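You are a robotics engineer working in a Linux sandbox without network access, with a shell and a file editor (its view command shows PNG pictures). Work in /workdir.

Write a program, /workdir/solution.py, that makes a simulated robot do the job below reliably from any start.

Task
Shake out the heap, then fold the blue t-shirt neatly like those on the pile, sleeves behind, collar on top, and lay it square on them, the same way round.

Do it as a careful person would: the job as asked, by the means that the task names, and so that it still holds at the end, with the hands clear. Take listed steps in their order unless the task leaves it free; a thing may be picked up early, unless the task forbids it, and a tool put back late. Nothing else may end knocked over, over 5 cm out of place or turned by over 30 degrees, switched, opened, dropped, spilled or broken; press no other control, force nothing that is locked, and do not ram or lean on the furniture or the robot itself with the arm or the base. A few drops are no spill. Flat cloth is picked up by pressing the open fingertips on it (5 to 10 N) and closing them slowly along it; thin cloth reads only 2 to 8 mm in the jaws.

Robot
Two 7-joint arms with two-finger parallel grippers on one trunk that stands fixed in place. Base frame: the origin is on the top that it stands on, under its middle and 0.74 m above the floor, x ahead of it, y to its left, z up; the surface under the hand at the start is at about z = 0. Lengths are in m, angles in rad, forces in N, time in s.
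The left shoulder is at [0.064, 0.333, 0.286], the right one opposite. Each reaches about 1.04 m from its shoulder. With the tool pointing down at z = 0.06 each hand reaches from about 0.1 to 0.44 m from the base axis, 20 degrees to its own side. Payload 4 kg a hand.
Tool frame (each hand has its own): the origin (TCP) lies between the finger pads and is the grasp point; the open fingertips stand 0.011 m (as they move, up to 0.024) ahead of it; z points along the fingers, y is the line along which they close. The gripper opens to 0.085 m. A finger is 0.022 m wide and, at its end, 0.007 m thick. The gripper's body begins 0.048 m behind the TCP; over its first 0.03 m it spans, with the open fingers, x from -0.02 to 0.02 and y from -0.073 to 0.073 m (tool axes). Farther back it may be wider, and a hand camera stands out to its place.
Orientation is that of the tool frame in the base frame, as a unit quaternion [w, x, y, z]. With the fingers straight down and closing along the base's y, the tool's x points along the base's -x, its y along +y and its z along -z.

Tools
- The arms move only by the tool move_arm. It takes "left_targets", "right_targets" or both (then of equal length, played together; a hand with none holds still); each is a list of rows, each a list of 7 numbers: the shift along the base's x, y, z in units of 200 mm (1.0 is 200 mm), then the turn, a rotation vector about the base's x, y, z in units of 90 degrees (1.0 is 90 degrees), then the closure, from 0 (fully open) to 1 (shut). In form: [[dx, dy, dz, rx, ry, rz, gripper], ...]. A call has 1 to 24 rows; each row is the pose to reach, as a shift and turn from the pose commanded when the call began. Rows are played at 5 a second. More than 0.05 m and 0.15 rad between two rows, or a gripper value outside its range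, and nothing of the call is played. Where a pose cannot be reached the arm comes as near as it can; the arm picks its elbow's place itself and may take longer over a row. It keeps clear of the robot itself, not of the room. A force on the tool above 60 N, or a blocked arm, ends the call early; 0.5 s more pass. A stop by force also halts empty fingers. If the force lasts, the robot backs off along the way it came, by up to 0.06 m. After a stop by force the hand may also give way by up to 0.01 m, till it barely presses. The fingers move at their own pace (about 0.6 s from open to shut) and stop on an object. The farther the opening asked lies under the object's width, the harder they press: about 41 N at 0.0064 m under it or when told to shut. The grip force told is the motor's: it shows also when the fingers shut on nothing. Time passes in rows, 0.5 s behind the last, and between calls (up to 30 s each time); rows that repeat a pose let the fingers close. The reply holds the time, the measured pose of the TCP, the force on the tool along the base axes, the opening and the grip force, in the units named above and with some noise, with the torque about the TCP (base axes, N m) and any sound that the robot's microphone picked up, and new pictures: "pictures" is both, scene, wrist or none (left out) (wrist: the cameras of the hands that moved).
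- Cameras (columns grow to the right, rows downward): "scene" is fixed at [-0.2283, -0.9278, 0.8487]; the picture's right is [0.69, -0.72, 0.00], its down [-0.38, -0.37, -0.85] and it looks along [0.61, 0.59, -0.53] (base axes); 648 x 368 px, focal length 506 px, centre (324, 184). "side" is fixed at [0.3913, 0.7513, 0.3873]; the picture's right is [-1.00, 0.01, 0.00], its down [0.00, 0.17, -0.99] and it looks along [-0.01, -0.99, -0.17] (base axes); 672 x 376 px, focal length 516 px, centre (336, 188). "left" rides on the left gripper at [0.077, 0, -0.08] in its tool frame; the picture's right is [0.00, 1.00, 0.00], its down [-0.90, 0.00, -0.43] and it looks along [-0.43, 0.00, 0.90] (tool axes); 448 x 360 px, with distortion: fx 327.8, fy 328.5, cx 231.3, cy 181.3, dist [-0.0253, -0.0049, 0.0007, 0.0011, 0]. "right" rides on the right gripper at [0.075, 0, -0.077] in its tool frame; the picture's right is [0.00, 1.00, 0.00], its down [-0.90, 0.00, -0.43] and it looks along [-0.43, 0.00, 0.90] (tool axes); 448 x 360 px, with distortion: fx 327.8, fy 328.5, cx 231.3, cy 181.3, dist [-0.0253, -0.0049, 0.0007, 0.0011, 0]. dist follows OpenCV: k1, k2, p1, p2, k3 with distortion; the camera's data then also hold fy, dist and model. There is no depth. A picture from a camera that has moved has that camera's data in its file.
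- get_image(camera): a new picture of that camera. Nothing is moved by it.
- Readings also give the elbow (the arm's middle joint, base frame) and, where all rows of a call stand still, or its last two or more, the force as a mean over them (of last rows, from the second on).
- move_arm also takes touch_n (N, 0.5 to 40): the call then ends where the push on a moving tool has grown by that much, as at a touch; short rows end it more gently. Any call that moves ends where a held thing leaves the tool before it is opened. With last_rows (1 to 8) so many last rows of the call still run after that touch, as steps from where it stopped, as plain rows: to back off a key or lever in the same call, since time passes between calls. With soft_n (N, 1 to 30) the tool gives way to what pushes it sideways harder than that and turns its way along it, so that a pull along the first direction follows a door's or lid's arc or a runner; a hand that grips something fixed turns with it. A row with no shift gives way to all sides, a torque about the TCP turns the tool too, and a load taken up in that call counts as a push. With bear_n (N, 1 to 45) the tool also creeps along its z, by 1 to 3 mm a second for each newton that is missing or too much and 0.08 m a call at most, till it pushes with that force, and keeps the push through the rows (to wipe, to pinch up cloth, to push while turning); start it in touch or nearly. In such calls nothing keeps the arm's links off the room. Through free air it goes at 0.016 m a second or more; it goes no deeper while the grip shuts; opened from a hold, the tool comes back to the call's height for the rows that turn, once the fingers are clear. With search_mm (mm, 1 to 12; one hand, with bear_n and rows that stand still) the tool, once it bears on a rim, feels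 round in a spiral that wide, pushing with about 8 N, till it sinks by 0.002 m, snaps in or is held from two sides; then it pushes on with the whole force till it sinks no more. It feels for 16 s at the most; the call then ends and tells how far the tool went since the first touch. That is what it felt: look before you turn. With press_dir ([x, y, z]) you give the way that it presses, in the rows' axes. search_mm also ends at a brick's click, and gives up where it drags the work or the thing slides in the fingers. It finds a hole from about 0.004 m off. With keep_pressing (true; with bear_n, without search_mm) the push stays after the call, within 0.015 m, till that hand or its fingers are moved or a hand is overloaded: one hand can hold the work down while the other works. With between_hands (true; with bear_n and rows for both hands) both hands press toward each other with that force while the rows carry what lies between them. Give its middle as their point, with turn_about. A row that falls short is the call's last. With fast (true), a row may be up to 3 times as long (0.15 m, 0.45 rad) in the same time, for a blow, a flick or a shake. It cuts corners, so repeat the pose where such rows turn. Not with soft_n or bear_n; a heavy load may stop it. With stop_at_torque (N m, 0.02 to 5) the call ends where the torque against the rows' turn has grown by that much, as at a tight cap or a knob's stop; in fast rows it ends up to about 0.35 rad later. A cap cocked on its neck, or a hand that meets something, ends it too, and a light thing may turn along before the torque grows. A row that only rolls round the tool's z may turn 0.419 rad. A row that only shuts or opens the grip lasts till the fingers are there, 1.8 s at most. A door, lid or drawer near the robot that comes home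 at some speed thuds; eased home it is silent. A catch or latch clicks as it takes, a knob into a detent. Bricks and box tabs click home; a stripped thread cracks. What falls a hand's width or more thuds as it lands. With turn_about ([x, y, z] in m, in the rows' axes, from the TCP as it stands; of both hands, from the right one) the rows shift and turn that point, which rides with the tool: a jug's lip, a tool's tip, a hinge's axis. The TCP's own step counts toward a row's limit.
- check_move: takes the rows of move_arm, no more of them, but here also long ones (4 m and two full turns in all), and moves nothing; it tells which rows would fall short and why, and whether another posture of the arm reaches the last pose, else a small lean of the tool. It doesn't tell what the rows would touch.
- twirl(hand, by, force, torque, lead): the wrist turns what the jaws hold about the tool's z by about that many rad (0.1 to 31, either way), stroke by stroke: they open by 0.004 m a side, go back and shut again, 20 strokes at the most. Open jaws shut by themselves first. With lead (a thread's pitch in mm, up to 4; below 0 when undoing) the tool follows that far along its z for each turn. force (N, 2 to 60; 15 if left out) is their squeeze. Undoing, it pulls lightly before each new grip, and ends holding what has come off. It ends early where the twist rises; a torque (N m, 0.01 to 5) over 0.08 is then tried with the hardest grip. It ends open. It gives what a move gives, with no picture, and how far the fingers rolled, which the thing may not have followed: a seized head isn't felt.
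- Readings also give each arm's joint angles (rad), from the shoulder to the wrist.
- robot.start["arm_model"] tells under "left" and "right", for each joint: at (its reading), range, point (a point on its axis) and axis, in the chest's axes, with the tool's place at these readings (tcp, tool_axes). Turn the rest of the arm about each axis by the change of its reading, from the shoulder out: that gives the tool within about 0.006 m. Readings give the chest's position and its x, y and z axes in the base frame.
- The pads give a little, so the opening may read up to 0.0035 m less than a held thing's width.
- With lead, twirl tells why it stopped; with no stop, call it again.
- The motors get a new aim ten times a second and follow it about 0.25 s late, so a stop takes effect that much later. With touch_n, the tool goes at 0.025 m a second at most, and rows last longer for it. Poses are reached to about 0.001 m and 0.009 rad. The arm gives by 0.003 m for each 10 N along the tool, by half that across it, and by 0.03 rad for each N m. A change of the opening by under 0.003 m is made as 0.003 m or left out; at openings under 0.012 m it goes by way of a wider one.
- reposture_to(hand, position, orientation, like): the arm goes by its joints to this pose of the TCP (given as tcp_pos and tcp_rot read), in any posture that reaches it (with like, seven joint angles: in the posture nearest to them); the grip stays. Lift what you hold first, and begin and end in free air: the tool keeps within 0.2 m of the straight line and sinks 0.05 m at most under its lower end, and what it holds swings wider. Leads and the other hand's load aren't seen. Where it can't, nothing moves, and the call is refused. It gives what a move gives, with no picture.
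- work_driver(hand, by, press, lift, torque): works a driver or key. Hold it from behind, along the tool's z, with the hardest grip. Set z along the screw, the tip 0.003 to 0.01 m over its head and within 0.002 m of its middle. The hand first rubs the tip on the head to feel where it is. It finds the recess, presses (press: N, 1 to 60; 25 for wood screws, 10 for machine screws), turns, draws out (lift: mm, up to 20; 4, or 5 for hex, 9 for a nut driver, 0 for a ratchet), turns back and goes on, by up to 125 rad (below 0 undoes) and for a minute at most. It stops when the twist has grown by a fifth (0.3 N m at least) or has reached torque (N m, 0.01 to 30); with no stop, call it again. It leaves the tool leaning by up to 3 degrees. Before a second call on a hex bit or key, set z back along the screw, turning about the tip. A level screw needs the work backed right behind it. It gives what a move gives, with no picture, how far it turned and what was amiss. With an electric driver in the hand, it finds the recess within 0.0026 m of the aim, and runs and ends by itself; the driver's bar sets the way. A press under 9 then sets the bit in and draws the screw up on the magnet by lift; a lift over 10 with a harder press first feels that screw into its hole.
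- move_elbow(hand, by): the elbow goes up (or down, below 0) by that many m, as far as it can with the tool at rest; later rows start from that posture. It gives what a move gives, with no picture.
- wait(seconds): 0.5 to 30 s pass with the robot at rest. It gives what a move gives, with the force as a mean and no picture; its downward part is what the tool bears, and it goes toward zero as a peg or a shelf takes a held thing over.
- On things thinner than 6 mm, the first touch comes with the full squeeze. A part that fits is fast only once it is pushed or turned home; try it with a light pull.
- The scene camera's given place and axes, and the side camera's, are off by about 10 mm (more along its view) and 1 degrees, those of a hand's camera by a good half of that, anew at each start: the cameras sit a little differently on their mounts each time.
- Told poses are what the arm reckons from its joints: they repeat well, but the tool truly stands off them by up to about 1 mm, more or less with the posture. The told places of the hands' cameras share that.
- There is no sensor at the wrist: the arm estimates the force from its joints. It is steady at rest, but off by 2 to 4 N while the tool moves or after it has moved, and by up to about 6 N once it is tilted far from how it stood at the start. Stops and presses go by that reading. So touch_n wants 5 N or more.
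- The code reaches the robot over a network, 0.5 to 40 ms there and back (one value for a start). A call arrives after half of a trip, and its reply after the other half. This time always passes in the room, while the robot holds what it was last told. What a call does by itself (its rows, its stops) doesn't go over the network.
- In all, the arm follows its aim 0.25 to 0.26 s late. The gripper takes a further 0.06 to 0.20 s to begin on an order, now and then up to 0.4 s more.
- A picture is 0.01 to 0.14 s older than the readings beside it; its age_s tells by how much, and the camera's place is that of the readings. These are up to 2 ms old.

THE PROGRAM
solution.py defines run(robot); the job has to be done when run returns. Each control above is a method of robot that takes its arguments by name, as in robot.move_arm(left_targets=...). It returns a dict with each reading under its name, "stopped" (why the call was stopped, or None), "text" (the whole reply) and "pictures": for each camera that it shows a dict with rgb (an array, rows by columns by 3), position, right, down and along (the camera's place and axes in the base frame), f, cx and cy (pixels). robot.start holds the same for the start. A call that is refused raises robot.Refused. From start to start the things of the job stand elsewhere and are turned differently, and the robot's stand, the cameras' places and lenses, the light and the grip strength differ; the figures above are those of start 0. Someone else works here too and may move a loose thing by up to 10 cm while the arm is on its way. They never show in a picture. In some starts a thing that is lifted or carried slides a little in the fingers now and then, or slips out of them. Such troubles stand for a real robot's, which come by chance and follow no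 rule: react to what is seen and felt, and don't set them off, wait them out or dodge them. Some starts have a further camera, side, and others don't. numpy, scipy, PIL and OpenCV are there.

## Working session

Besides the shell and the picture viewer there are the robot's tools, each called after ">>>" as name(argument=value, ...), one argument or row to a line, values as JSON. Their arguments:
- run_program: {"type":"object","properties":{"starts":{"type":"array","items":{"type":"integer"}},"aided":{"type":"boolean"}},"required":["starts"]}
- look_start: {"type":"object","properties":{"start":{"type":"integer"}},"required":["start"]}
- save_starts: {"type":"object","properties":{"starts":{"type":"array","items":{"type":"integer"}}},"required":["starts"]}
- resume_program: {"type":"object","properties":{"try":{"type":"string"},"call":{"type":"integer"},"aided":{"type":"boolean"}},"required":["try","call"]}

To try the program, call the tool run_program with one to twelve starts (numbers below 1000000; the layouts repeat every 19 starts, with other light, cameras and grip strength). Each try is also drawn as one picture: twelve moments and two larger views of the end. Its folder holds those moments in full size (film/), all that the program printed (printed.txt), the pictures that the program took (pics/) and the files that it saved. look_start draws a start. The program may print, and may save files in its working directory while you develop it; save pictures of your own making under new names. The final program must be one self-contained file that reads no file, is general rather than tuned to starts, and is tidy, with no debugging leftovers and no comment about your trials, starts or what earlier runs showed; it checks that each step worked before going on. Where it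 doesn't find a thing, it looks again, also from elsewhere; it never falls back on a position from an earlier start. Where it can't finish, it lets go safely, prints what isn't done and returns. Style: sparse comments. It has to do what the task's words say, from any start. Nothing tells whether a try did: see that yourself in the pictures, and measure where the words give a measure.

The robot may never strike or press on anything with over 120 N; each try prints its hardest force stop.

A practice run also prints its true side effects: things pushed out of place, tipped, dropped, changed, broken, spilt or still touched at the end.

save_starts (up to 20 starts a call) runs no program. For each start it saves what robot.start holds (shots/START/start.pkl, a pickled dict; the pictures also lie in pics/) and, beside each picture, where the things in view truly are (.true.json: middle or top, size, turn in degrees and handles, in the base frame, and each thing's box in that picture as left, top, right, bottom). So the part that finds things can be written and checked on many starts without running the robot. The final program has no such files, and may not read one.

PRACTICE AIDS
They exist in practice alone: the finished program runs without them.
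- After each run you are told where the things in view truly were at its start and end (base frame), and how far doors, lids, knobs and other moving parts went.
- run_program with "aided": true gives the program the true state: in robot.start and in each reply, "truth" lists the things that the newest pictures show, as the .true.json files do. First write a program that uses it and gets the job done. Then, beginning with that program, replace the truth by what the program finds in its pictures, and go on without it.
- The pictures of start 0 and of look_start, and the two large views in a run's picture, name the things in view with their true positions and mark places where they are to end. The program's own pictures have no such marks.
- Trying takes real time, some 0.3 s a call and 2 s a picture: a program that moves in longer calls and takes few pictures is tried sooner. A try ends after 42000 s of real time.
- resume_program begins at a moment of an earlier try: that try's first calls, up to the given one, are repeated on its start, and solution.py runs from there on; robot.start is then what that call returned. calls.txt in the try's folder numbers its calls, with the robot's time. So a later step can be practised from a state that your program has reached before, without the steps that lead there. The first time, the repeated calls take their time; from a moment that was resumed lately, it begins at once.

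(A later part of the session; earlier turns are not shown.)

View /workdir/v/a.png

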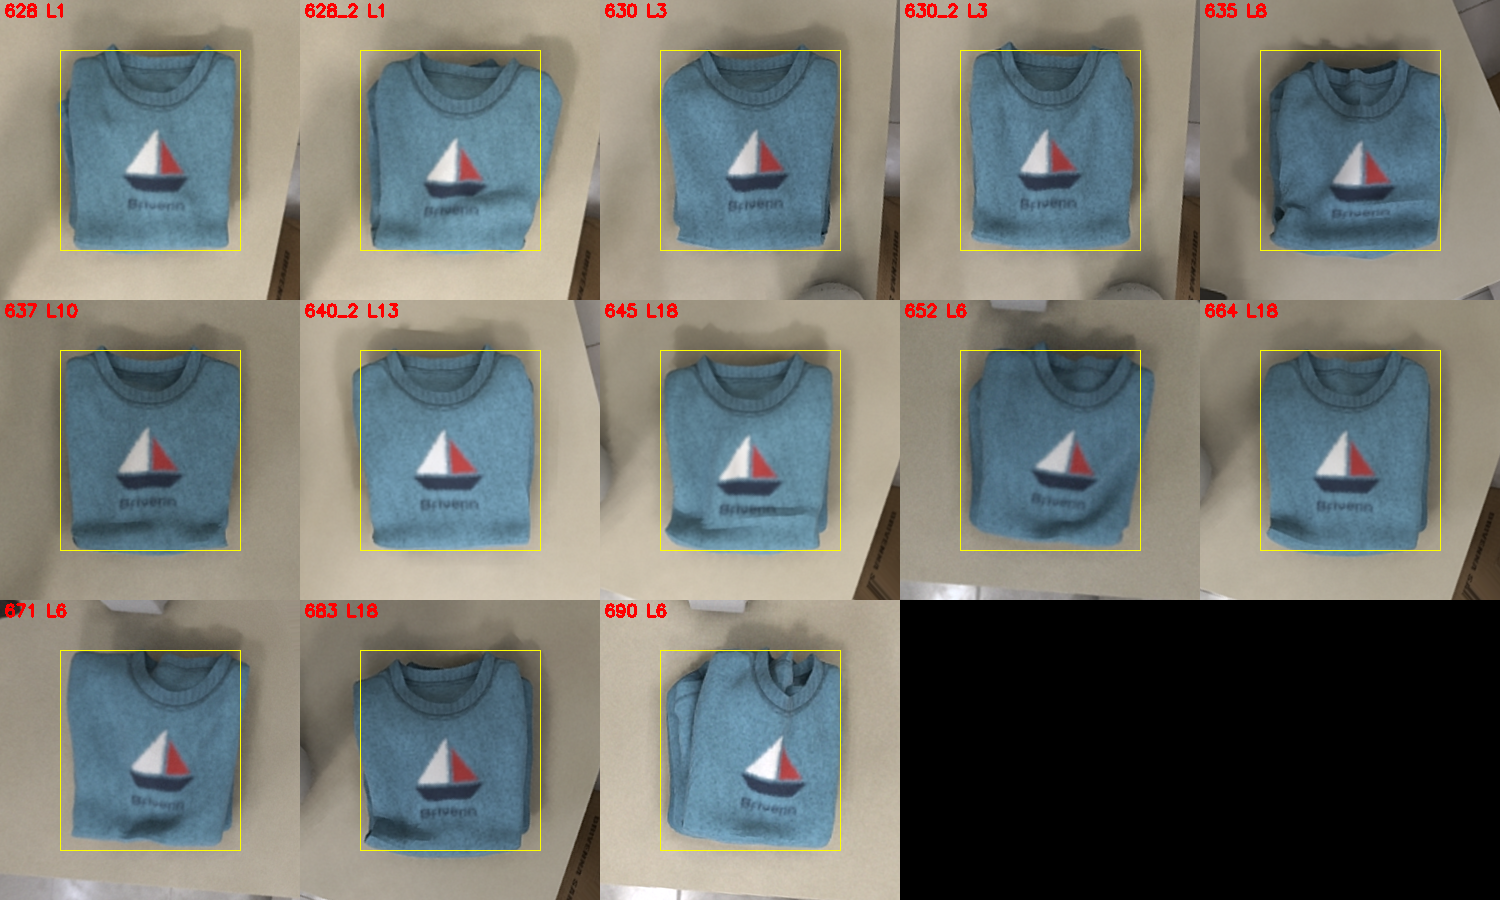

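```bash
cd /workdir && wc -l src/*.py && cat src/50_job.py
```

```text
   70 src/00_head.py
  142 src/10_view.py
  213 src/15_cloth.py
  486 src/20_arms.py
   89 src/30_eye.py
  179 src/40_tracks.py
  481 src/50_job.py
   31 src/dev.py
   53 src/wrap.py
 1744 total
# ---------------------------------------------------------------- the job

class Job:
    def __init__(self, robot):
        self.start, self.body = robot.start, Body(robot)
        self.planner, self.eye = self.body.planner, Eye(self.body)
        self.work = self.planner.posts[:2, :2].mean(0) + [0.26, 0]
        self.pile, self.top, self.shirt, self.shape = None, 0.0, None, None
        self.places, self.place, self.posture, self.clutter = [], None, None, []
        self.let_go, self.rounds = self.work, 16
        self.undone = 'the shirt is not shaken out, folded or stacked'

    # ---- the table

    def find_wall(self):
        views = [self.eye.view(self.start['pictures'][hand], hand) for hand in HANDS]
        fixed = [View(picture, self.eye.gains[name]) for name, picture in self.start['pictures'].items() if name not in HANDS]
        bases = self.planner.posts[:2, :2]
        self.planner.wall = find_wall(views, bases) or find_wall(views + fixed, bases)
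        if self.planner.wall is None:
            raise GiveUp("the table's far edge is not to be seen")
        self.planner.choose_rests(self.work)
        return views, fixed

    def survey(self, views, fixed=()):
        """Look over the table till it shows both the pile and the loose shirt."""
        grid, (normal, offset) = Grid((-0.45, -0.85), (0.85, 0.65), 0.004), self.planner.wall
        near = disc(self.work, 0.33)
        views = views + self.eye.look(near[(near @ normal < offset) & (near[:, 0] > 0.1)])
        table = (grid.xy @ normal < offset) & (length(grid.xy - self.planner.arms['right'].base) < 0.85)
        hints = sum(Shape([view], grid, 0.03).mask for view in fixed) + np.exp(-length(grid.xy - self.work) / 0.2)
        for _ in range(12):
            shape = Shape(views, grid, 0.03, newest=True)
            shape.mask &= table
            self.pile = self.pile or self.fit_pile(shape, 0.55)
            wanted = ~shrunk(~shape.keep(sum(shape.patches(shape.mask, 0.001)) > 0).mask, 25) * 2 + hints
            if self.pile and shape.without(self.footprint(0.03)).single_out(self.work, 0.006):
                self.shirt = shape.points.mean(0)
                self.note_clutter(shape)
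                return
            wanted = wanted * (table & ~shape.seen)
            target = grid.xy.reshape(-1, 2)[cv2.GaussianBlur(wanted, (0, 0), 15).argmax()]
            views += self.eye.look(disc(target, 0.14), most=1)
            table &= (length(grid.xy - target) > 0.07) | Shape(views[-1:], grid, 0.02).seen
        raise GiveUp('the loose shirt is not to be seen' if self.pile else 'the pile is not to be seen')

    def note_clutter(self, shape):
        """Dark things that stand near the work are kept clear of."""
        for patch in shape.patches(shrunk(shape.dark & ~shape.mask, 2), 0.003):
            points = shape.grid.xy[patch]
            points = points[self.room(points) > 0.03]
            if len(points) > 0.6 * patch.sum() and length(points.mean(0) - self.pile.origin) > 0.25:
                post = [*points.mean(0), 0.08, 0.09]
                self.planner.posts = np.vstack([self.planner.posts, post])
                self.clutter.append(post)

    def footprint(self, margin):
        return self.pile.at(*((PILE_HALF + margin) * [[1, 1], [1, -1], [-1, -1], [-1, 1]]).T)

    def room(self, xy):
        """Distance to what is in the way; the table is trusted only between the things that stand on it."""
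        normal, offset = self.planner.wall
        posts = np.vstack([self.planner.posts[:4], *self.clutter])
        known, beside = np.vstack([posts[:3, :2], self.pile.origin]), across(normal)
        return np.min([offset - xy @ normal, (length(xy[..., None, :] - posts[:, :2]) - posts[:, 2]).min(-1),
                       length(np.maximum(np.abs(self.pile.local(xy)) - PILE_HALF, 0)) - 0.012,
                       xy @ normal - (known @ normal).min() + 0.04, xy @ beside - (known @ beside).min() + 0.08,
                       (known @ beside).max() + 0.08 - xy @ beside], 0)

    # ---- the pile

    @staticmethod
    def fit_pile(shape, least):
        """The pile's frame, if its outline shows with the print below the middle."""
        fits = [(*shape.fit(PILE_OUTLINE, around=logo), logo) for logo in shape.prints()]
        frame, share, logo = max(fits, key=lambda fit: fit[1], default=(None, 0, None))
        if share < least:
            return None
        quarters = np.round(wrap(bearing(frame.origin - logo) - bearing(frame.axis)) / (np.pi / 2))
        return shape.fit(PILE_OUTLINE, frame.moved(0, 0, quarters * np.pi / 2))[0] if quarters else frame

    def measure_pile(self):
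        for attempt in range(3):
            centre, first = self.pile.origin, not self.top
            count = 3 if first else 1 + (attempt > 0)
            views = self.eye.look(disc(centre, 0.12), (0.24, 0.32 + 0.05 * attempt), count, count, apart=0.14 * first)
            height = self.eye.learn(views, centre, 0.036, 0.03) if first else self.top - 0.005
            shape = height and Shape(views, Grid.around(centre, 0.25, 0.002), height - 0.006)
            self.pile = shape and self.fit_pile(shape, 0.85)
            if self.pile:
                if first:
                    away = views[0].position[2] - height
                    self.top = self.eye.adjust(away * shape.oversize(PILE_OUTLINE, self.pile)) + 0.005
                return
            self.survey(views)
        raise GiveUp('the pile cannot be measured')

    def choose_places(self):
        """How the hands can lay the shirt on the pile, and where they can fold it, best first."""
        def lay_cost(posture):
            tracks = stack_tracks(self.pile, self.pile, self.top, *posture)
            lay = self.planner.plan([poses[LAY] for poses in tracks], HANDS[::-1], tries=2)
            return lay.cost + lay.strain + ((posture[0] - 10 * DEG) / 0.4) ** 2 + (posture[1] / 0.25) ** 2

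        postures = itertools.product(np.array([10, -15, -40]) * DEG, np.array([10, 20, 30]) * DEG)
        cost, posture = min((lay_cost(posture), posture) for posture in postures)
        self.posture = posture if cost < 30 else None
        self.places, centres = [], self.centres(0.03, 0.14)[:70]
        for turn in np.arange(24) * 15 * DEG:
            best = min([60] + [cost + 8 for cost, _ in self.places]), None
            for centre in centres:
                place = Frame(centre, unit(turn)).moved(0, -BODY_LENGTH / 2)
                best = min(best, (self.place_cost(place, best[0]), place), key=lambda option: option[0])
            if best[1]:
                self.places.append(best)
        if not self.places:
            raise GiveUp('there is no place to fold the shirt from which the hands reach the pile')
        self.places.sort(key=lambda option: option[0])

    def stacking(self, frame):
        """The tracks that take the strip to the pile, and their hands: both, if both reach it."""
        if self.posture:
            return stack_tracks(frame, self.pile, self.top, *self.posture), HANDS[::-1]
        hand = self.nearest_hand()
        return [lone_track(frame, self.pile, self.top, self.planner.arms[hand].base)], (hand,)

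    def nearest_hand(self):
        return min(HANDS, key=lambda hand: length(self.planner.arms[hand].base - self.pile.origin))

    def centres(self, step, clear):
        centres = Grid.around(self.work, 0.36, step).xy.reshape(-1, 2)
        centres = centres[self.room(centres) > clear]
        return centres[length(centres - self.work).argsort()]

    def place_cost(self, place, limit):
        sleeves = np.maximum(np.abs(OPEN_AREA[:, 0]) - BODY_HALF, 0) / 2
        room = (self.room(place.at(*OPEN_AREA.T)) + sleeves).min()
        cost = (max(0.03 - room, 0) / 0.012) ** 2 if room > 0 else np.inf
        steps = [(lambda: self.stacking(place), [1, 4, 5, 6, 9, 12]),
                 (lambda: (hem_tracks(place, place), None), [7, 10, 13, 14]),
                 (lambda: (side_tracks(place, -1), None), [1, 5, 9]), (lambda: (side_tracks(place, 1), None), [1, 5, 9])]
        for step, frames in steps:
            if cost < limit:
                tracks, hands = step()
                cost += self.planner.sketch([poses[frames] for poses in tracks], hands)[0][0]
        return cost

    def rough(self, tracks):
        mix = blend([1, 5, 7, 9.5, 10, 10.5, 12], len(tracks[0]))
        return self.planner.sketch([mix @ poses for poses in tracks])[0][0]

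    # ---- the shirt

    def see_shirt(self, centre, radius, z=0.005, least=1):
        """Look at the loose shirt till all of it has been seen."""
        heights = (0.28, 0.34) if radius < 0.15 else (0.36, 0.44)
        views = self.eye.look(disc(centre, radius), heights, 2, least)
        if least > 1 and radius > 0.15:
            self.eye.learn(views, centre, 0.009, 0.006)
        for left in range(3, -1, -1):
            grid = Grid.around(centre, 0.4, 0.002)
            shape = Shape(views, grid, z)
            seen = shape.seen | grid.fill(self.footprint(0.03))
            if shape.without(self.footprint(0.012)).single_out(centre, 0.006):
                self.shape, self.shirt = shape, shape.points.mean(0)
                unseen = grid.xy[~shrunk(~shape.mask, 2) & ~seen]
                if len(unseen) < 10 or not left:
                    return shape
                views += self.eye.look(np.vstack([unseen[::5], self.shirt]), most=1)
            else:
                self.survey([])
                centre, views = self.shirt, self.eye.look(disc(self.shirt, 0.2), most=2)
        raise Mishap('the shirt is not to be seen')

    def has_moved(self):
        """Whether the hands' cameras show bare table where the shirt was last seen."""
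        inner = shrunk(self.shape.mask, 7)
        shapes = [Shape([self.eye.snap(hand)], self.shape.grid, 0.005) for hand in HANDS]
        bare = np.any([shrunk(shape.seen & ~shape.mask, 5) for shape in shapes], 0)
        return (inner & bare).sum() * self.shape.grid.cell ** 2 > 0.0008

    def best_plan(self, options, hands=None):
        """Plan the first of some pairs of tracks that the arms can follow; tell its number too."""
        plans = []
        for tracks in options:
            plans.append(self.planner.plan(tracks, hands))
            if plans[-1].strain < TOLERABLE:
                break
        k = int(np.argmin([plan.strain for plan in plans]))
        if plans[k].strain > 5 * TOLERABLE:
            raise Unreachable('the hands cannot follow the way that the cloth must go')
        return plans[k], k

    def take(self, plan):
        self.body.travel(plan.part(0))
        if self.has_moved():
            raise Again('the shirt has been moved')
        try:
            self.body.pinch(plan)
            trouble = None if all(map(self.body.holds, plan.hands)) else 'a pinch caught no cloth'
        except Blocked as reason:
            trouble = reason
        if trouble:
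            self.body.release({hand: (raised(self.body.pose[hand], 0, PINCH), pose) for hand, pose in plan.part(0).items()})
            raise Again(trouble)

    def carry(self, plan, frames, **options):
        self.body.move(plan.part(frames), **options)
        if not all(map(self.body.holds, plan.hands)):
            raise Mishap('the cloth slipped from a hand')

    def lay(self, plan, frames=LAY):
        self.body.move(plan.part(frames))
        self.body.release(plan.part([-2, -1]))
        self.let_go = plan.paths[:, -1, :2].mean(0)

    def shake(self, plan):
        self.carry(plan, [DIP, TOP, DIP, TOP, TOP], fast=True)

    def hang(self, pinches, span, drop):
        """Take the cloth at two places, stretch it between the hands, shake it out and lay it down."""
        options, centres, area = [], self.centres(0.04, 0.13), hung_area(span, drop)
        for turn in np.arange(18) * 20 * DEG:
            places = [Frame(centre, unit(turn)).moved(0, -drop / 2) for centre in centres]
            rooms = np.array([self.room(place.at(*area.T)).min() for place in places])
            options += [(self.rough(hang_tracks(pinches, places[k], span, drop)) + (max(0.035 - rooms[k], 0) / 0.012) ** 2, places[k])
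                        for k in np.argsort(0.1 * length(centres - self.work) - rooms)[:5]]
        options = [(cost + min(later + self.rough(hem_tracks(place, final)) for later, final in self.places[:5]), place)
                   for cost, place in sorted(options, key=lambda option: option[0])[:12]]
        places = [place for _, place in sorted(options, key=lambda option: option[0])[:6]]
        places += [place.moved(0, -0.012) for place in places]
        plan, k = self.best_plan(hang_tracks(pinches, place, span, drop) for place in places)
        self.take(plan)
        self.shirt = places[k].at(0, drop / 2)
        self.carry(plan, slice(RISE.start, TOP))
        stretching = span > length(pinches[0, :2] - pinches[1, :2]) + 0.03
        if self.body.play(plan.part(TOP), **({'touch_n': 8} if stretching else {})):
            taut = length(self.body.pose['left'][:2] - self.body.pose['right'][:2])
            longer = max(drop, 0.34) if taut < 0.33 else drop
            plan = self.planner.amend(plan, hang_tracks(pinches, places[k].moved(0, drop - longer), taut - 0.015, longer))
            self.carry(plan, TOP)
        self.shake(plan)
        self.lay(plan)

    def hang_by_hem(self, hem):
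        """Take the hem's corners, shake the shirt and lay it where it is to be folded."""
        places = sorted(self.places[:8], key=lambda option: option[0] + self.rough(hem_tracks(hem, option[1])))
        plan, k = self.best_plan(hem_tracks(hem, place) for _, place in places[:3])
        self.take(plan)
        self.place = places[k][1]
        self.shirt = self.place.at(0, BODY_LENGTH / 2)
        self.planner.choose_rests(self.shirt)
        self.carry(plan, RISE)
        self.shake(plan)
        self.lay(plan)

    def hang_loose(self, shape, by_sleeves):
        """Hang the cloth by the first of its grips that the hands reach; failing that, draw it out with one."""
        rooms = self.room(shape.points)
        parts = [shape.points] + [shape.points[rooms > clear] for clear in (0.05, 0.09) if rooms.min() < clear]
        for points in (points for points in parts if len(points) > 1000):
            for ends, stretch in loose_grips(points, shape.prints() * by_sleeves, bool(shape.area > 0.042), self.let_go):
                for flip in (False, True):
                    pinches = end_pinches(shape, ends, flip)
                    chord = pinches[0, :2] - pinches[1, :2]
                    depth = np.abs((shape.points - pinches[0, :2]) @ across(direction(chord))).max()
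                    with contextlib.suppress(Unreachable):
                        if stretch:
                            return self.hang(pinches, max(length(chord), SLEEVE_SPAN), SLEEVE_LINE)
                        return self.hang(pinches, length(chord) + 0.004, min(depth + 0.1, 0.34))
        return self.draw_out(shape)

    def draw_out(self, shape):
        """Take the cloth near its rim with one hand and lay it long and loose on the open table."""
        rim = shape.grid.xy[shrunk(shape.mask, 10) & ~shrunk(shape.mask, 12)][::12]
        places = rim[np.argsort(-self.room(rim) - 0.3 * length(rim - self.shirt))][:12]
        if not len(places):
            raise Mishap('the shirt offers no hold')
        self.lift_loose([make_poses(xy, PRESSED, closing, opening=PINCH) for xy in places for closing in (0, np.pi / 2)])

    def lift_loose(self, pinches, hands=None):
        """Lift the cloth by the first of some pinches that one hand reaches, and put it down again."""
        plan, _ = self.best_plan(([lift_track(pinch)] for pinch in pinches), hands)
        self.take(plan)
        self.carry(plan, [3, 4])
        self.put_down()

    def spread(self):
        """Shake the shirt out till it lies open with its print up; tell its frame."""
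        radius, by_hem, loose = 0.12, 0, 0
        while self.rounds:
            self.rounds -= 1
            try:
                shape = self.see_shirt(self.shirt, radius, least=2)
                radius = 0.21
                (frame, whole), (hem, straight) = shape.fit(OPEN_OUTLINE), shape.fit(HEM_OUTLINE)
                with contextlib.suppress(Unreachable):
                    if whole > 0.75 and shape.print_centre(frame.at(0, 0.265), 0.05) is None:
                        sleeves = shape.points[np.abs(frame.local(shape.points)[:, 1] - SLEEVE_LINE) < 0.03]
                        self.hang(end_pinches(shape, farthest_ends(sleeves), flip=True), SLEEVE_SPAN, SLEEVE_LINE)
                        by_hem = 0
                        continue
                    if whole > 0.75 and by_hem and (shape.ends(frame, -0.1, 0.1)[0] < 0.03 or by_hem > 1):
                        return frame
                    if straight > 0.78 and (whole > 0.75 or by_hem < 2):
                        self.hang_by_hem(hem)
                        by_hem += 1
                        continue
                if loose % 6 == 5:
                    self.draw_out(shape)
                else:
                    self.hang_loose(shape, by_sleeves=loose % 3 < 2)
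                by_hem, loose = 0, loose + 1
            except Again as reason:
                print(f'Looking again: {reason}.')
            except (Mishap, Blocked) as reason:
                by_hem, loose = 0, loose + 1
                self.recover(reason)
        raise GiveUp('the shirt does not come to lie open')

    def follow(self, frame, outline, least):
        """Find the shirt's frame again after a fold."""
        shape = self.see_shirt(frame.at(0, BODY_LENGTH / 2), 0.2, z=0.008)
        frame, share = shape.fit(outline, frame)
        if share < least:
            frame, share = shape.fit(outline)
        if share < least:
            raise Mishap('the shirt has lost its shape')
        return frame

    def fold_side(self, frame, side):
        """Fold one side behind, sleeve and all; tell the shirt's frame after that."""
        line = FOLDS[side]['line']
        for _ in range(4):
            hem = self.shape.ends(frame, side * line - 0.02, side * line + 0.02)[0]
            try:
                plan, _ = self.best_plan([side_tracks(frame, side, hem, wider=0 if self.posture else -0.002)])
                self.take(plan)
                self.carry(plan, slice(3, 6))
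                self.lay(plan, slice(6, -2))
            except Again as reason:
                print(f'Looking again: {reason}.')
            frame = self.follow(frame, LEFT_OUTLINE, 0.7) if side < 0 else self.find_strip(frame)
            edge = self.shape.sides(frame, np.linspace(0.06, 0.33, 19))[side < 0]
            if edge.max() < line + 0.035:
                return frame
        raise Mishap('a side does not stay folded behind')

    def find_strip(self, frame):
        """The frame of the shirt with both sides folded: on its print, along its edges."""
        shape = self.see_shirt(frame.at(0, BODY_LENGTH / 2), 0.2, z=0.01)
        logo = shape.print_centre(self.shirt, 0.2)
        if logo is None:
            raise Mishap('the print is no longer on top')
        frame = Frame(logo, frame.axis).moved(0, -0.267)
        rows = np.linspace(0.06, 0.32, 14)
        for _ in range(2):
            left, right = shape.sides(frame, rows)
            slope = np.polyfit(rows, np.clip(left, 0, 0.1) - np.clip(right, 0, 0.1), 1)[0] / 2
            frame = frame.moved(0, 0.267, slope).moved(0, -0.267)
        return frame.moved(0, shape.ends(frame, -0.02, 0.02)[1] - COLLAR[0][1])

    def stack(self, frame):
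        """Halve the strip and lay it on the pile."""
        self.measure_pile()
        for _ in range(3):
            left, right = self.shape.sides(frame, np.linspace(0.15, 0.32, 10))
            middle = frame.moved(np.median(left - right) / 2, 0)
            try:
                tracks, hands = self.stacking(middle)
                plan, _ = self.best_plan([tracks], hands)
                plan = self.planner.tuck(plan) if self.posture else plan
                self.take(plan)
                break
            except Again as reason:
                print(f'Looking again: {reason}.')
                frame = self.find_strip(frame)
        else:
            raise Blocked('the strip cannot be taken up')
        self.carry(plan, slice(3, 5))
        self.carry(plan, slice(5, RISE.stop))
        self.lay(plan)

    def faults(self):
        """What is amiss with the shirt on the pile."""
        views = self.eye.look(disc(self.pile.origin, 0.13), (0.3, 0.38), 2, 2)
        shape = Shape(views, Grid.around(self.pile.origin, 0.3, 0.002), self.top + 0.02)
        if not shape.single_out(self.pile.origin, 0.01):
            raise GiveUp('the pile is not to be seen')
        self.shape = shape
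        local = self.pile.local(shape.points)
        low, high = np.percentile(local, [0.1, 99.9], axis=0)
        found = {'it is larger than those below': (high - low - PILE_SIZE).max() > 0.021,
                 'it reaches over their edges': (np.maximum(high, -low) - PILE_SIZE / 2).max() > 0.018,
                 'it is not square': shape.area < 0.858 * np.prod(high - low),
                 'its print is out of place': shape.print_centre(self.pile.at(0, -0.012), 0.02) is None}
        return [fault for fault, present in found.items() if present]

    def take_back(self):
        """Lift the shirt off the pile by its collar and lay it on the table."""
        for z in self.top + np.array([0.004, 0.002, 0]):
            with contextlib.suppress(Again):
                pinch = make_poses(self.pile.at(0, 0.05), z, bearing(across(self.pile.axis)), opening=PINCH)
                self.lift_loose([pinch], (self.nearest_hand(),))
                return
        raise GiveUp('the shirt cannot be taken off the pile again')

    def recover(self, reason):
        """Free the hands for a new start; where the arms were blocked, another place is preferred from now on."""
        print(f'Starting anew: {reason}.')
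        if isinstance(reason, Blocked):
            self.places = sorted(((cost + 15 * (place is self.place), place) for cost, place in self.places),
                                 key=lambda option: option[0])
        self.place = None
        self.put_down()

    def put_down(self):
        """Lay what a hand still holds on the open table, and bring both hands up."""
        body = self.body
        for hand in HANDS:
            if hand in body.pinching and not body.holds(hand):
                body.play({hand: raised(body.pose[hand], 0.002, PINCH)})
        holders = tuple(hand for hand in HANDS if body.holds(hand))
        if holders and min(body.pose[hand][2] for hand in holders) > 0.15:
            try:
                self.lay_loose(holders)
            except Blocked:
                body.play({hand: raised(body.pose[hand], 0.15 - body.pose[hand][2]) for hand in holders}, touch_n=10)
        ends = {hand: (raised(pose, 0.002, PINCH), raised(pose, max(0.13 - pose[2], 0.04), PINCH))
                for hand, pose in body.pose.items() if hand in body.pinching or pose[2] < 0.13}
        if ends:
            body.release(ends)

    def lay_loose(self, holders):
        """Shake hanging cloth and draw it out along the table, so that it lies long and loose."""
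        body = self.body
        grips = np.array([body.pose[hand] for hand in holders])
        grips[:, :3] -= grips[:, :3].mean(0)
        ways = [at_height(place.at(0, np.array(way)), np.array([0.42, 0.3, 0.02]))
                for way in ([0.34, 0.25, 0.03], [0.04, 0.13, 0.35], [0.27, 0.22, 0.1]) for _, place in self.places[:2]]
        plan, k = self.best_plan((grips[:, None] + np.pad(way, ((0, 0), (0, 4))) for way in ways), holders)
        body.play({hand: raised(body.pose[hand], max(0.4 - body.pose[hand][2], 0)) for hand in holders})
        body.travel(plan.part(0))
        self.shirt = ways[k][::2, :2].mean(0)
        body.move({hand: raised(body.pose[hand], np.array([-0.08, 0, -0.08, 0, 0])) for hand in holders}, fast=True)
        body.move(plan.part([1, 2]))

    def do(self):
        self.survey(*self.find_wall())
        self.measure_pile()
        self.choose_places()
        for left in range(3, -1, -1):
            try:
                frame = self.spread()
                self.undone = 'the shirt is not folded or stacked'
                frame = self.fold_side(self.fold_side(frame, -1), 1)
                self.undone = 'the shirt is not stacked'
                self.stack(frame)
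                self.undone = 'the shirt on the pile has not been checked'
                faults = self.faults()
                self.undone = faults and 'the shirt lies on the pile, but ' + ' and '.join(faults)
                if not faults or left < 2 or self.rounds < 5:
                    return
                print(f'Folding it anew: {self.undone}.')
                self.undone = 'the shirt is not neatly folded and stacked'
                self.take_back()
            except (Mishap, Blocked) as reason:
                self.recover(reason)
        raise GiveUp('the folds do not hold')


def run(robot):
    job = Job(robot)
    try:
        job.do()
    except (GiveUp, Mishap, Blocked, robot.Refused) as reason:
        print(f'Stopped: {reason}.')
        if job.planner.wall:
            with contextlib.suppress(Blocked, robot.Refused):
                job.put_down()
    print(f'Not done: {job.undone}.' if job.undone else 'The shirt lies folded on the pile.')
```

```bash
cd /workdir && cat src/40_tracks.py
```

```text
# ---------------------------------------------------------------- the shirt and its handling
# The shirt's frame has its origin in the middle of the hem; the pile's in its own middle.

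BODY_HALF, BODY_LENGTH, SLEEVE_SPAN, SLEEVE_LINE = 0.143, 0.385, 0.42, 0.27
SIDE = [(0.145, 0.025), (0.146, 0.2)]
COLLAR = [(0, 0.374), (0.025, 0.375), (0.048, 0.385), (0.068, 0.371)]
SHOULDER = [(0.068, 0.371), (0.14, 0.339)]
HEM_OUTLINE = trace([(0, 0), (BODY_HALF, 0), (0.146, 0.16)])
OPEN_OUTLINE = trace(SIDE, COLLAR, SHOULDER)
LEFT_OUTLINE = np.vstack([trace(COLLAR), trace(SIDE, SHOULDER, mirror=False)])
PILE_OUTLINE = trace([(0, 0.087), (0.02, 0.088), (0.0455, 0.095), (0.0575, 0.085), (0.084, 0.0665),
                      (0.083, -0.078), (0.0735, -0.089), (0.04, -0.095), (0, -0.097)])
PILE_HALF, PILE_SIZE = np.array([0.085, 0.096]), np.array([0.18, 0.2])
OPEN_AREA = trace([(0, 0), (BODY_HALF, 0), (BODY_HALF, 0.2), (0.175, 0.24), (0.175, 0.32), (0.05, BODY_LENGTH)],
                  [(0, 0.1), (0.07, 0.1)], [(0, 0.25), (0.07, 0.25)])[::4]

PRESSED, PINCH = -0.001, 0.04
# The second fold drags the shirt and so unrolls the first a little; both open again while they hang.
FOLDS = {-1: dict(line=0.066, lift=0.125, back=0.125, pull=0.008),
         1: dict(line=0.076, lift=0.105, back=0.11, pull=0.012)}
HALFWAY, HALF_GRIP, HALF_PINCH, SHOULDER_LINE = 0.186, 0.048, 0.05, 0.333
SPLAY, SKEW, FOLD_END = 10 * DEG, 0.2, -0.076
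HALF_LAY = [(0.205, 0.2), (0.079, 0.096), (0.025, 0.06), (0, 0.022)]
RISE, TOP, DIP, LAY = slice(3, 8), 7, 8, slice(9, 13)


def track(pinch, held, opened, hover=0.1):
    """All poses of one hand: above the cloth, on it, shut, holding it, opened and risen."""
    return np.vstack([raised(pinch, np.array([hover, 0])), raised(pinch, 0, 0), held, opened, raised(opened, 0.08)])


def drape(pinches, end, rise, lay, lean=(0, 0), splay=(0, 0), smooth=False):
    """Lift the cloth by two pinches and lay it down, moving along the axis of `end` up to its origin.

    The first pinch ends on the left. `rise` holds (share of the way, height, span), `lay` (way to go, height).
    """
    middle, chord = pinches[:, :2].mean(0), pinches[0, :2] - pinches[1, :2]
    turn = wrap(bearing(across(end.axis)) - bearing(chord))
    _, top, span = rise[-1]
    share, heights, spans = np.array([*rise, (1, top - 0.08, span), *[(1, z, span) for _, z in lay]]).T
    laid = [0] * (len(rise) + 1) + [lay[0][0] - way for way, _ in lay]
    middles = middle + np.outer(share, end.at(0, -lay[0][0]) - middle) + np.outer(laid, end.axis)
    outward, tracks = unit(bearing(chord) + share * turn), []
    for pinch, sign, ahead, aside in zip(pinches, (1, -1), lean, splay):
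        closing = pinch[3] - np.pi / 2
        squaring = wrap(2 * (bearing(end.axis) - closing - turn)) / 2
        leaning = np.outer([0] * 7 + [0.4, 0.9, 1], ahead * end.axis) + sign * aside * outward
        held = make_poses(middles + sign * outward * spans[:, None] / 2, heights, closing + share * (turn + squaring), leaning)
        opened = raised(held[-1], -heights[-1] if smooth else 0.002, pinch[6] if smooth else 0.035)
        opened[:2] += smooth * pinch[6] / 2 * end.axis
        first = make_poses(pinch[:2], pinch[2], closing, sign * aside * outward[0], pinch[6])
        tracks.append(track(first, held, opened, hover=0.12))
    return tracks


def ascent(drop, span):
    top = drop + 0.07
    return [(0, 0.05, span), (0.12, 0.14, span), (0.4, 0.6 * top + 0.05, span), (0.7, 0.9 * top, span), (1, top, span)]


def descent(drop, lead):
    return [(drop + lead, drop + 0.025), (0.45 * drop, 0.55 * drop), (0.025, 0.05), (0, 0.012)]


def farthest_ends(points):
    hull = cv2.convexHull(points.astype(np.float32))[:, 0]
    spans = length(hull[:, None] - hull)
    return hull[list(np.unravel_index(spans.argmax(), spans.shape))]


def long_sides(points):
    corners = cv2.approxPolyDP(cv2.convexHull(points.astype(np.float32)), 0.018, True)[:, 0]
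    sides = np.stack([corners, np.roll(corners, 1, axis=0)], 1)
    return sides[length(sides[:, 0] - sides[:, 1]) > 0.22]


def sleeve_ends(points, logo):
    """The print lies between the sleeves: their ends, if the cloth reaches out that far on both sides of it."""
    bands = [points[np.abs((points - logo) @ across(axis)) < 0.03] for axis in unit(np.arange(36) * 5 * DEG)]
    pairs = [farthest_ends(band) for band in bands if len(band)]
    return [ends for ends in sorted(pairs, key=lambda ends: -length(ends - logo).min())[:1] if length(ends - logo).min() > 0.175]


def loose_grips(points, logos, flat, last):
    """Pairs of places to hang cloth by, best first, and whether it is to be stretched between them.

    These are the sleeves; if it lies flat, its long sides, far from the last grip first; and its two ends.
    """
    sleeves = [ends for logo in logos[:1] for ends in sleeve_ends(points, logo)]
    sides = sorted(long_sides(points), key=lambda ends: -length(ends.mean(0) - last)) * flat
    return [(ends, True) for ends in sleeves] + [(ends, False) for ends in sides] + [(farthest_ends(points), True)]


def end_pinches(shape, ends, flip=False):
    """Pinches at two ends of the cloth, in the order that lays its bulk down again with the same side up."""
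    points, distance = shape.points, shape.grid.distance(shape.mask)
    first, second = (points[(length(points - end) < 0.08) & ((points - end) @ outward > -0.015)].mean(0)
                     for end, outward in zip(ends, direction(ends - ends[::-1])))
    if ((points.mean(0) - first) @ across(first - second) < 0) != flip:
        ends = ends[::-1]
    pinches = []
    for end, outward in zip(ends, direction(ends - ends[::-1])):
        twists = np.arange(-15, 16, 5) * DEG
        closings = bearing(outward) + np.pi / 2 + twists
        places = points[length(points - end) < 0.06]
        aim = end + 0.015 * direction(places[length(places - end) < 0.025].mean(0) - end)
        tips = np.stack([a * PINCH / 2 * unit(closings) - b * outward for a in (1, -1) for b in (0, 0.008)])
        bare = np.maximum(shape.grid.read(distance, places[:, None, None] + tips, outside=1).max(1) + 0.001, 0)
        costs = (length(places - aim) - 0.5 * places @ outward)[:, None] + 3 * bare + 0.012 * np.abs(twists)
        place, twist = np.unravel_index(costs.argmin(), costs.shape)
        pinches.append(make_poses(places[place], PRESSED, closings[twist], opening=PINCH))
    return np.array(pinches)


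def hung_area(span, drop):
    half = min(span / 2, BODY_HALF)
    return trace([(0, -0.02), (half, -0.02), (half, 0.75 * drop), (span / 2 - 0.01, drop), (0, drop + 0.01)])[::4]


def hang_tracks(pinches, place, span, drop):
    """Hang the cloth and lay it down again; if the span grows, that comes last, high above the table."""
    chord = length(pinches[0, :2] - pinches[1, :2])
    rise = ascent(drop, span)
    if span > chord + 0.03:
        slack, top = max(chord, 0.23), max(drop + 0.07, 0.42)
        rise = [(0, 0.05, chord), (0.1, 0.16, slack), (0.45, 0.34, slack), (1, top, slack), (1, top, span)]
    return drape(pinches, place.moved(0, drop), rise, descent(drop, 0.05))


def hem_tracks(hem, place, inset=0.027):
    u = 0.124 * np.array([-1, 1])
    pinches = make_poses(hem.at(u, inset + 0 * u), PRESSED, bearing(hem.axis), opening=PINCH)
    gathered = inset + PINCH / 2
    drop = BODY_LENGTH - gathered
    return drape(pinches, place.moved(0, gathered, np.pi), ascent(drop, 2 * u[1] + 0.004), descent(drop, 0.04), smooth=True)


def side_tracks(frame, side, hem=0.0, wider=0.0):
    """Lift a side along its fold line and lay it back on its own flap, which so comes to lie behind."""
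    fold = FOLDS[side]
    way = np.array([0.3, 0.6, 0.85, 1])
    out = np.concatenate([[-0.015], -fold['back'] * np.array([0.6, 1]), way * (fold['back'] + fold['pull']) - fold['back']])
    z = fold['lift'] * np.array([0, 0.8, 1, 0.66, 0.33, 0.06, 0]) + [0.03, 0, 0, 0.004, 0.008, 0.011, 0.011]
    u, closing, tracks = fold['line'] + wider, bearing(across(frame.axis)), []
    for v, taut in zip((hem + 0.022, SHOULDER_LINE), (-0.004, 0.004)):
        held = make_poses(frame.at(side * (u + out), v + taut + 0 * out), z, closing)
        pinch = make_poses(frame.at(side * u, v), PRESSED, closing, opening=PINCH)
        tracks.append(track(pinch, held, raised(held[-1], 0.002, 0.03)))
    return tracks


def lift_track(pinch):
    return np.vstack([raised(pinch, np.array([0.1, 0])), raised(pinch, np.array([0, 0.15, 0.38]), 0)])


def stack_tracks(frame, pile, top, lean, splay):
    """Lift the strip across its middle, so that it halves itself, and lay it on the pile with the hem below."""
    u = HALF_GRIP * np.array([-1, 1])
    pinches = make_poses(frame.at(u, HALFWAY + 0 * u), PRESSED, bearing(frame.axis), opening=HALF_PINCH)
    # A hand that leans far back draws its side of the cloth along, which turns the whole.
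    end = pile.moved(0, 0, SKEW * min(lean + 15 * DEG, 0)).moved(0, FOLD_END, np.pi)
    span, high = 2 * HALF_GRIP + 0.005, top + 0.215
    rise = [(0, 0.06, 2 * HALF_GRIP), (0, 0.205, 2 * HALF_GRIP), (0.33, high, span), (0.67, high, span), (1, high, span)]
    return drape(pinches, end, rise, np.add(HALF_LAY, [0, top]), (10 * DEG, lean), (SPLAY, splay))


def lone_track(frame, pile, top, base):
    """The same for a single hand, which carries the strip round its arm's column."""
    closing, high = bearing(frame.axis), top + 0.215
    pinch = make_poses(frame.at(0, HALFWAY), PRESSED, closing, opening=HALF_PINCH)
    way, z = np.array([(0.17, 0.215), (0.17, 0.178), *HALF_LAY[1:]]).T
    places = pile.at(0 * way, way + FOLD_END)
    first, last = bearing(np.array([pinch[:2], places[0]]) - base)
    turn, shares = last - first + wrap(bearing(pile.axis) - closing - last + first), np.arange(1, 4) / 4
    held = np.vstack([raised(pinch, np.array([0.06, high]), 0),
                      make_poses(base + 0.22 * unit(first + shares * (last - first)), high, closing + shares * turn),
                      make_poses(places, top + z, closing + turn, np.outer([0, 0, 4, 9, 10], -DEG * pile.axis))])
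    return track(pinch, held, raised(held[-1], 0.002, 0.035), hover=0.12)
```

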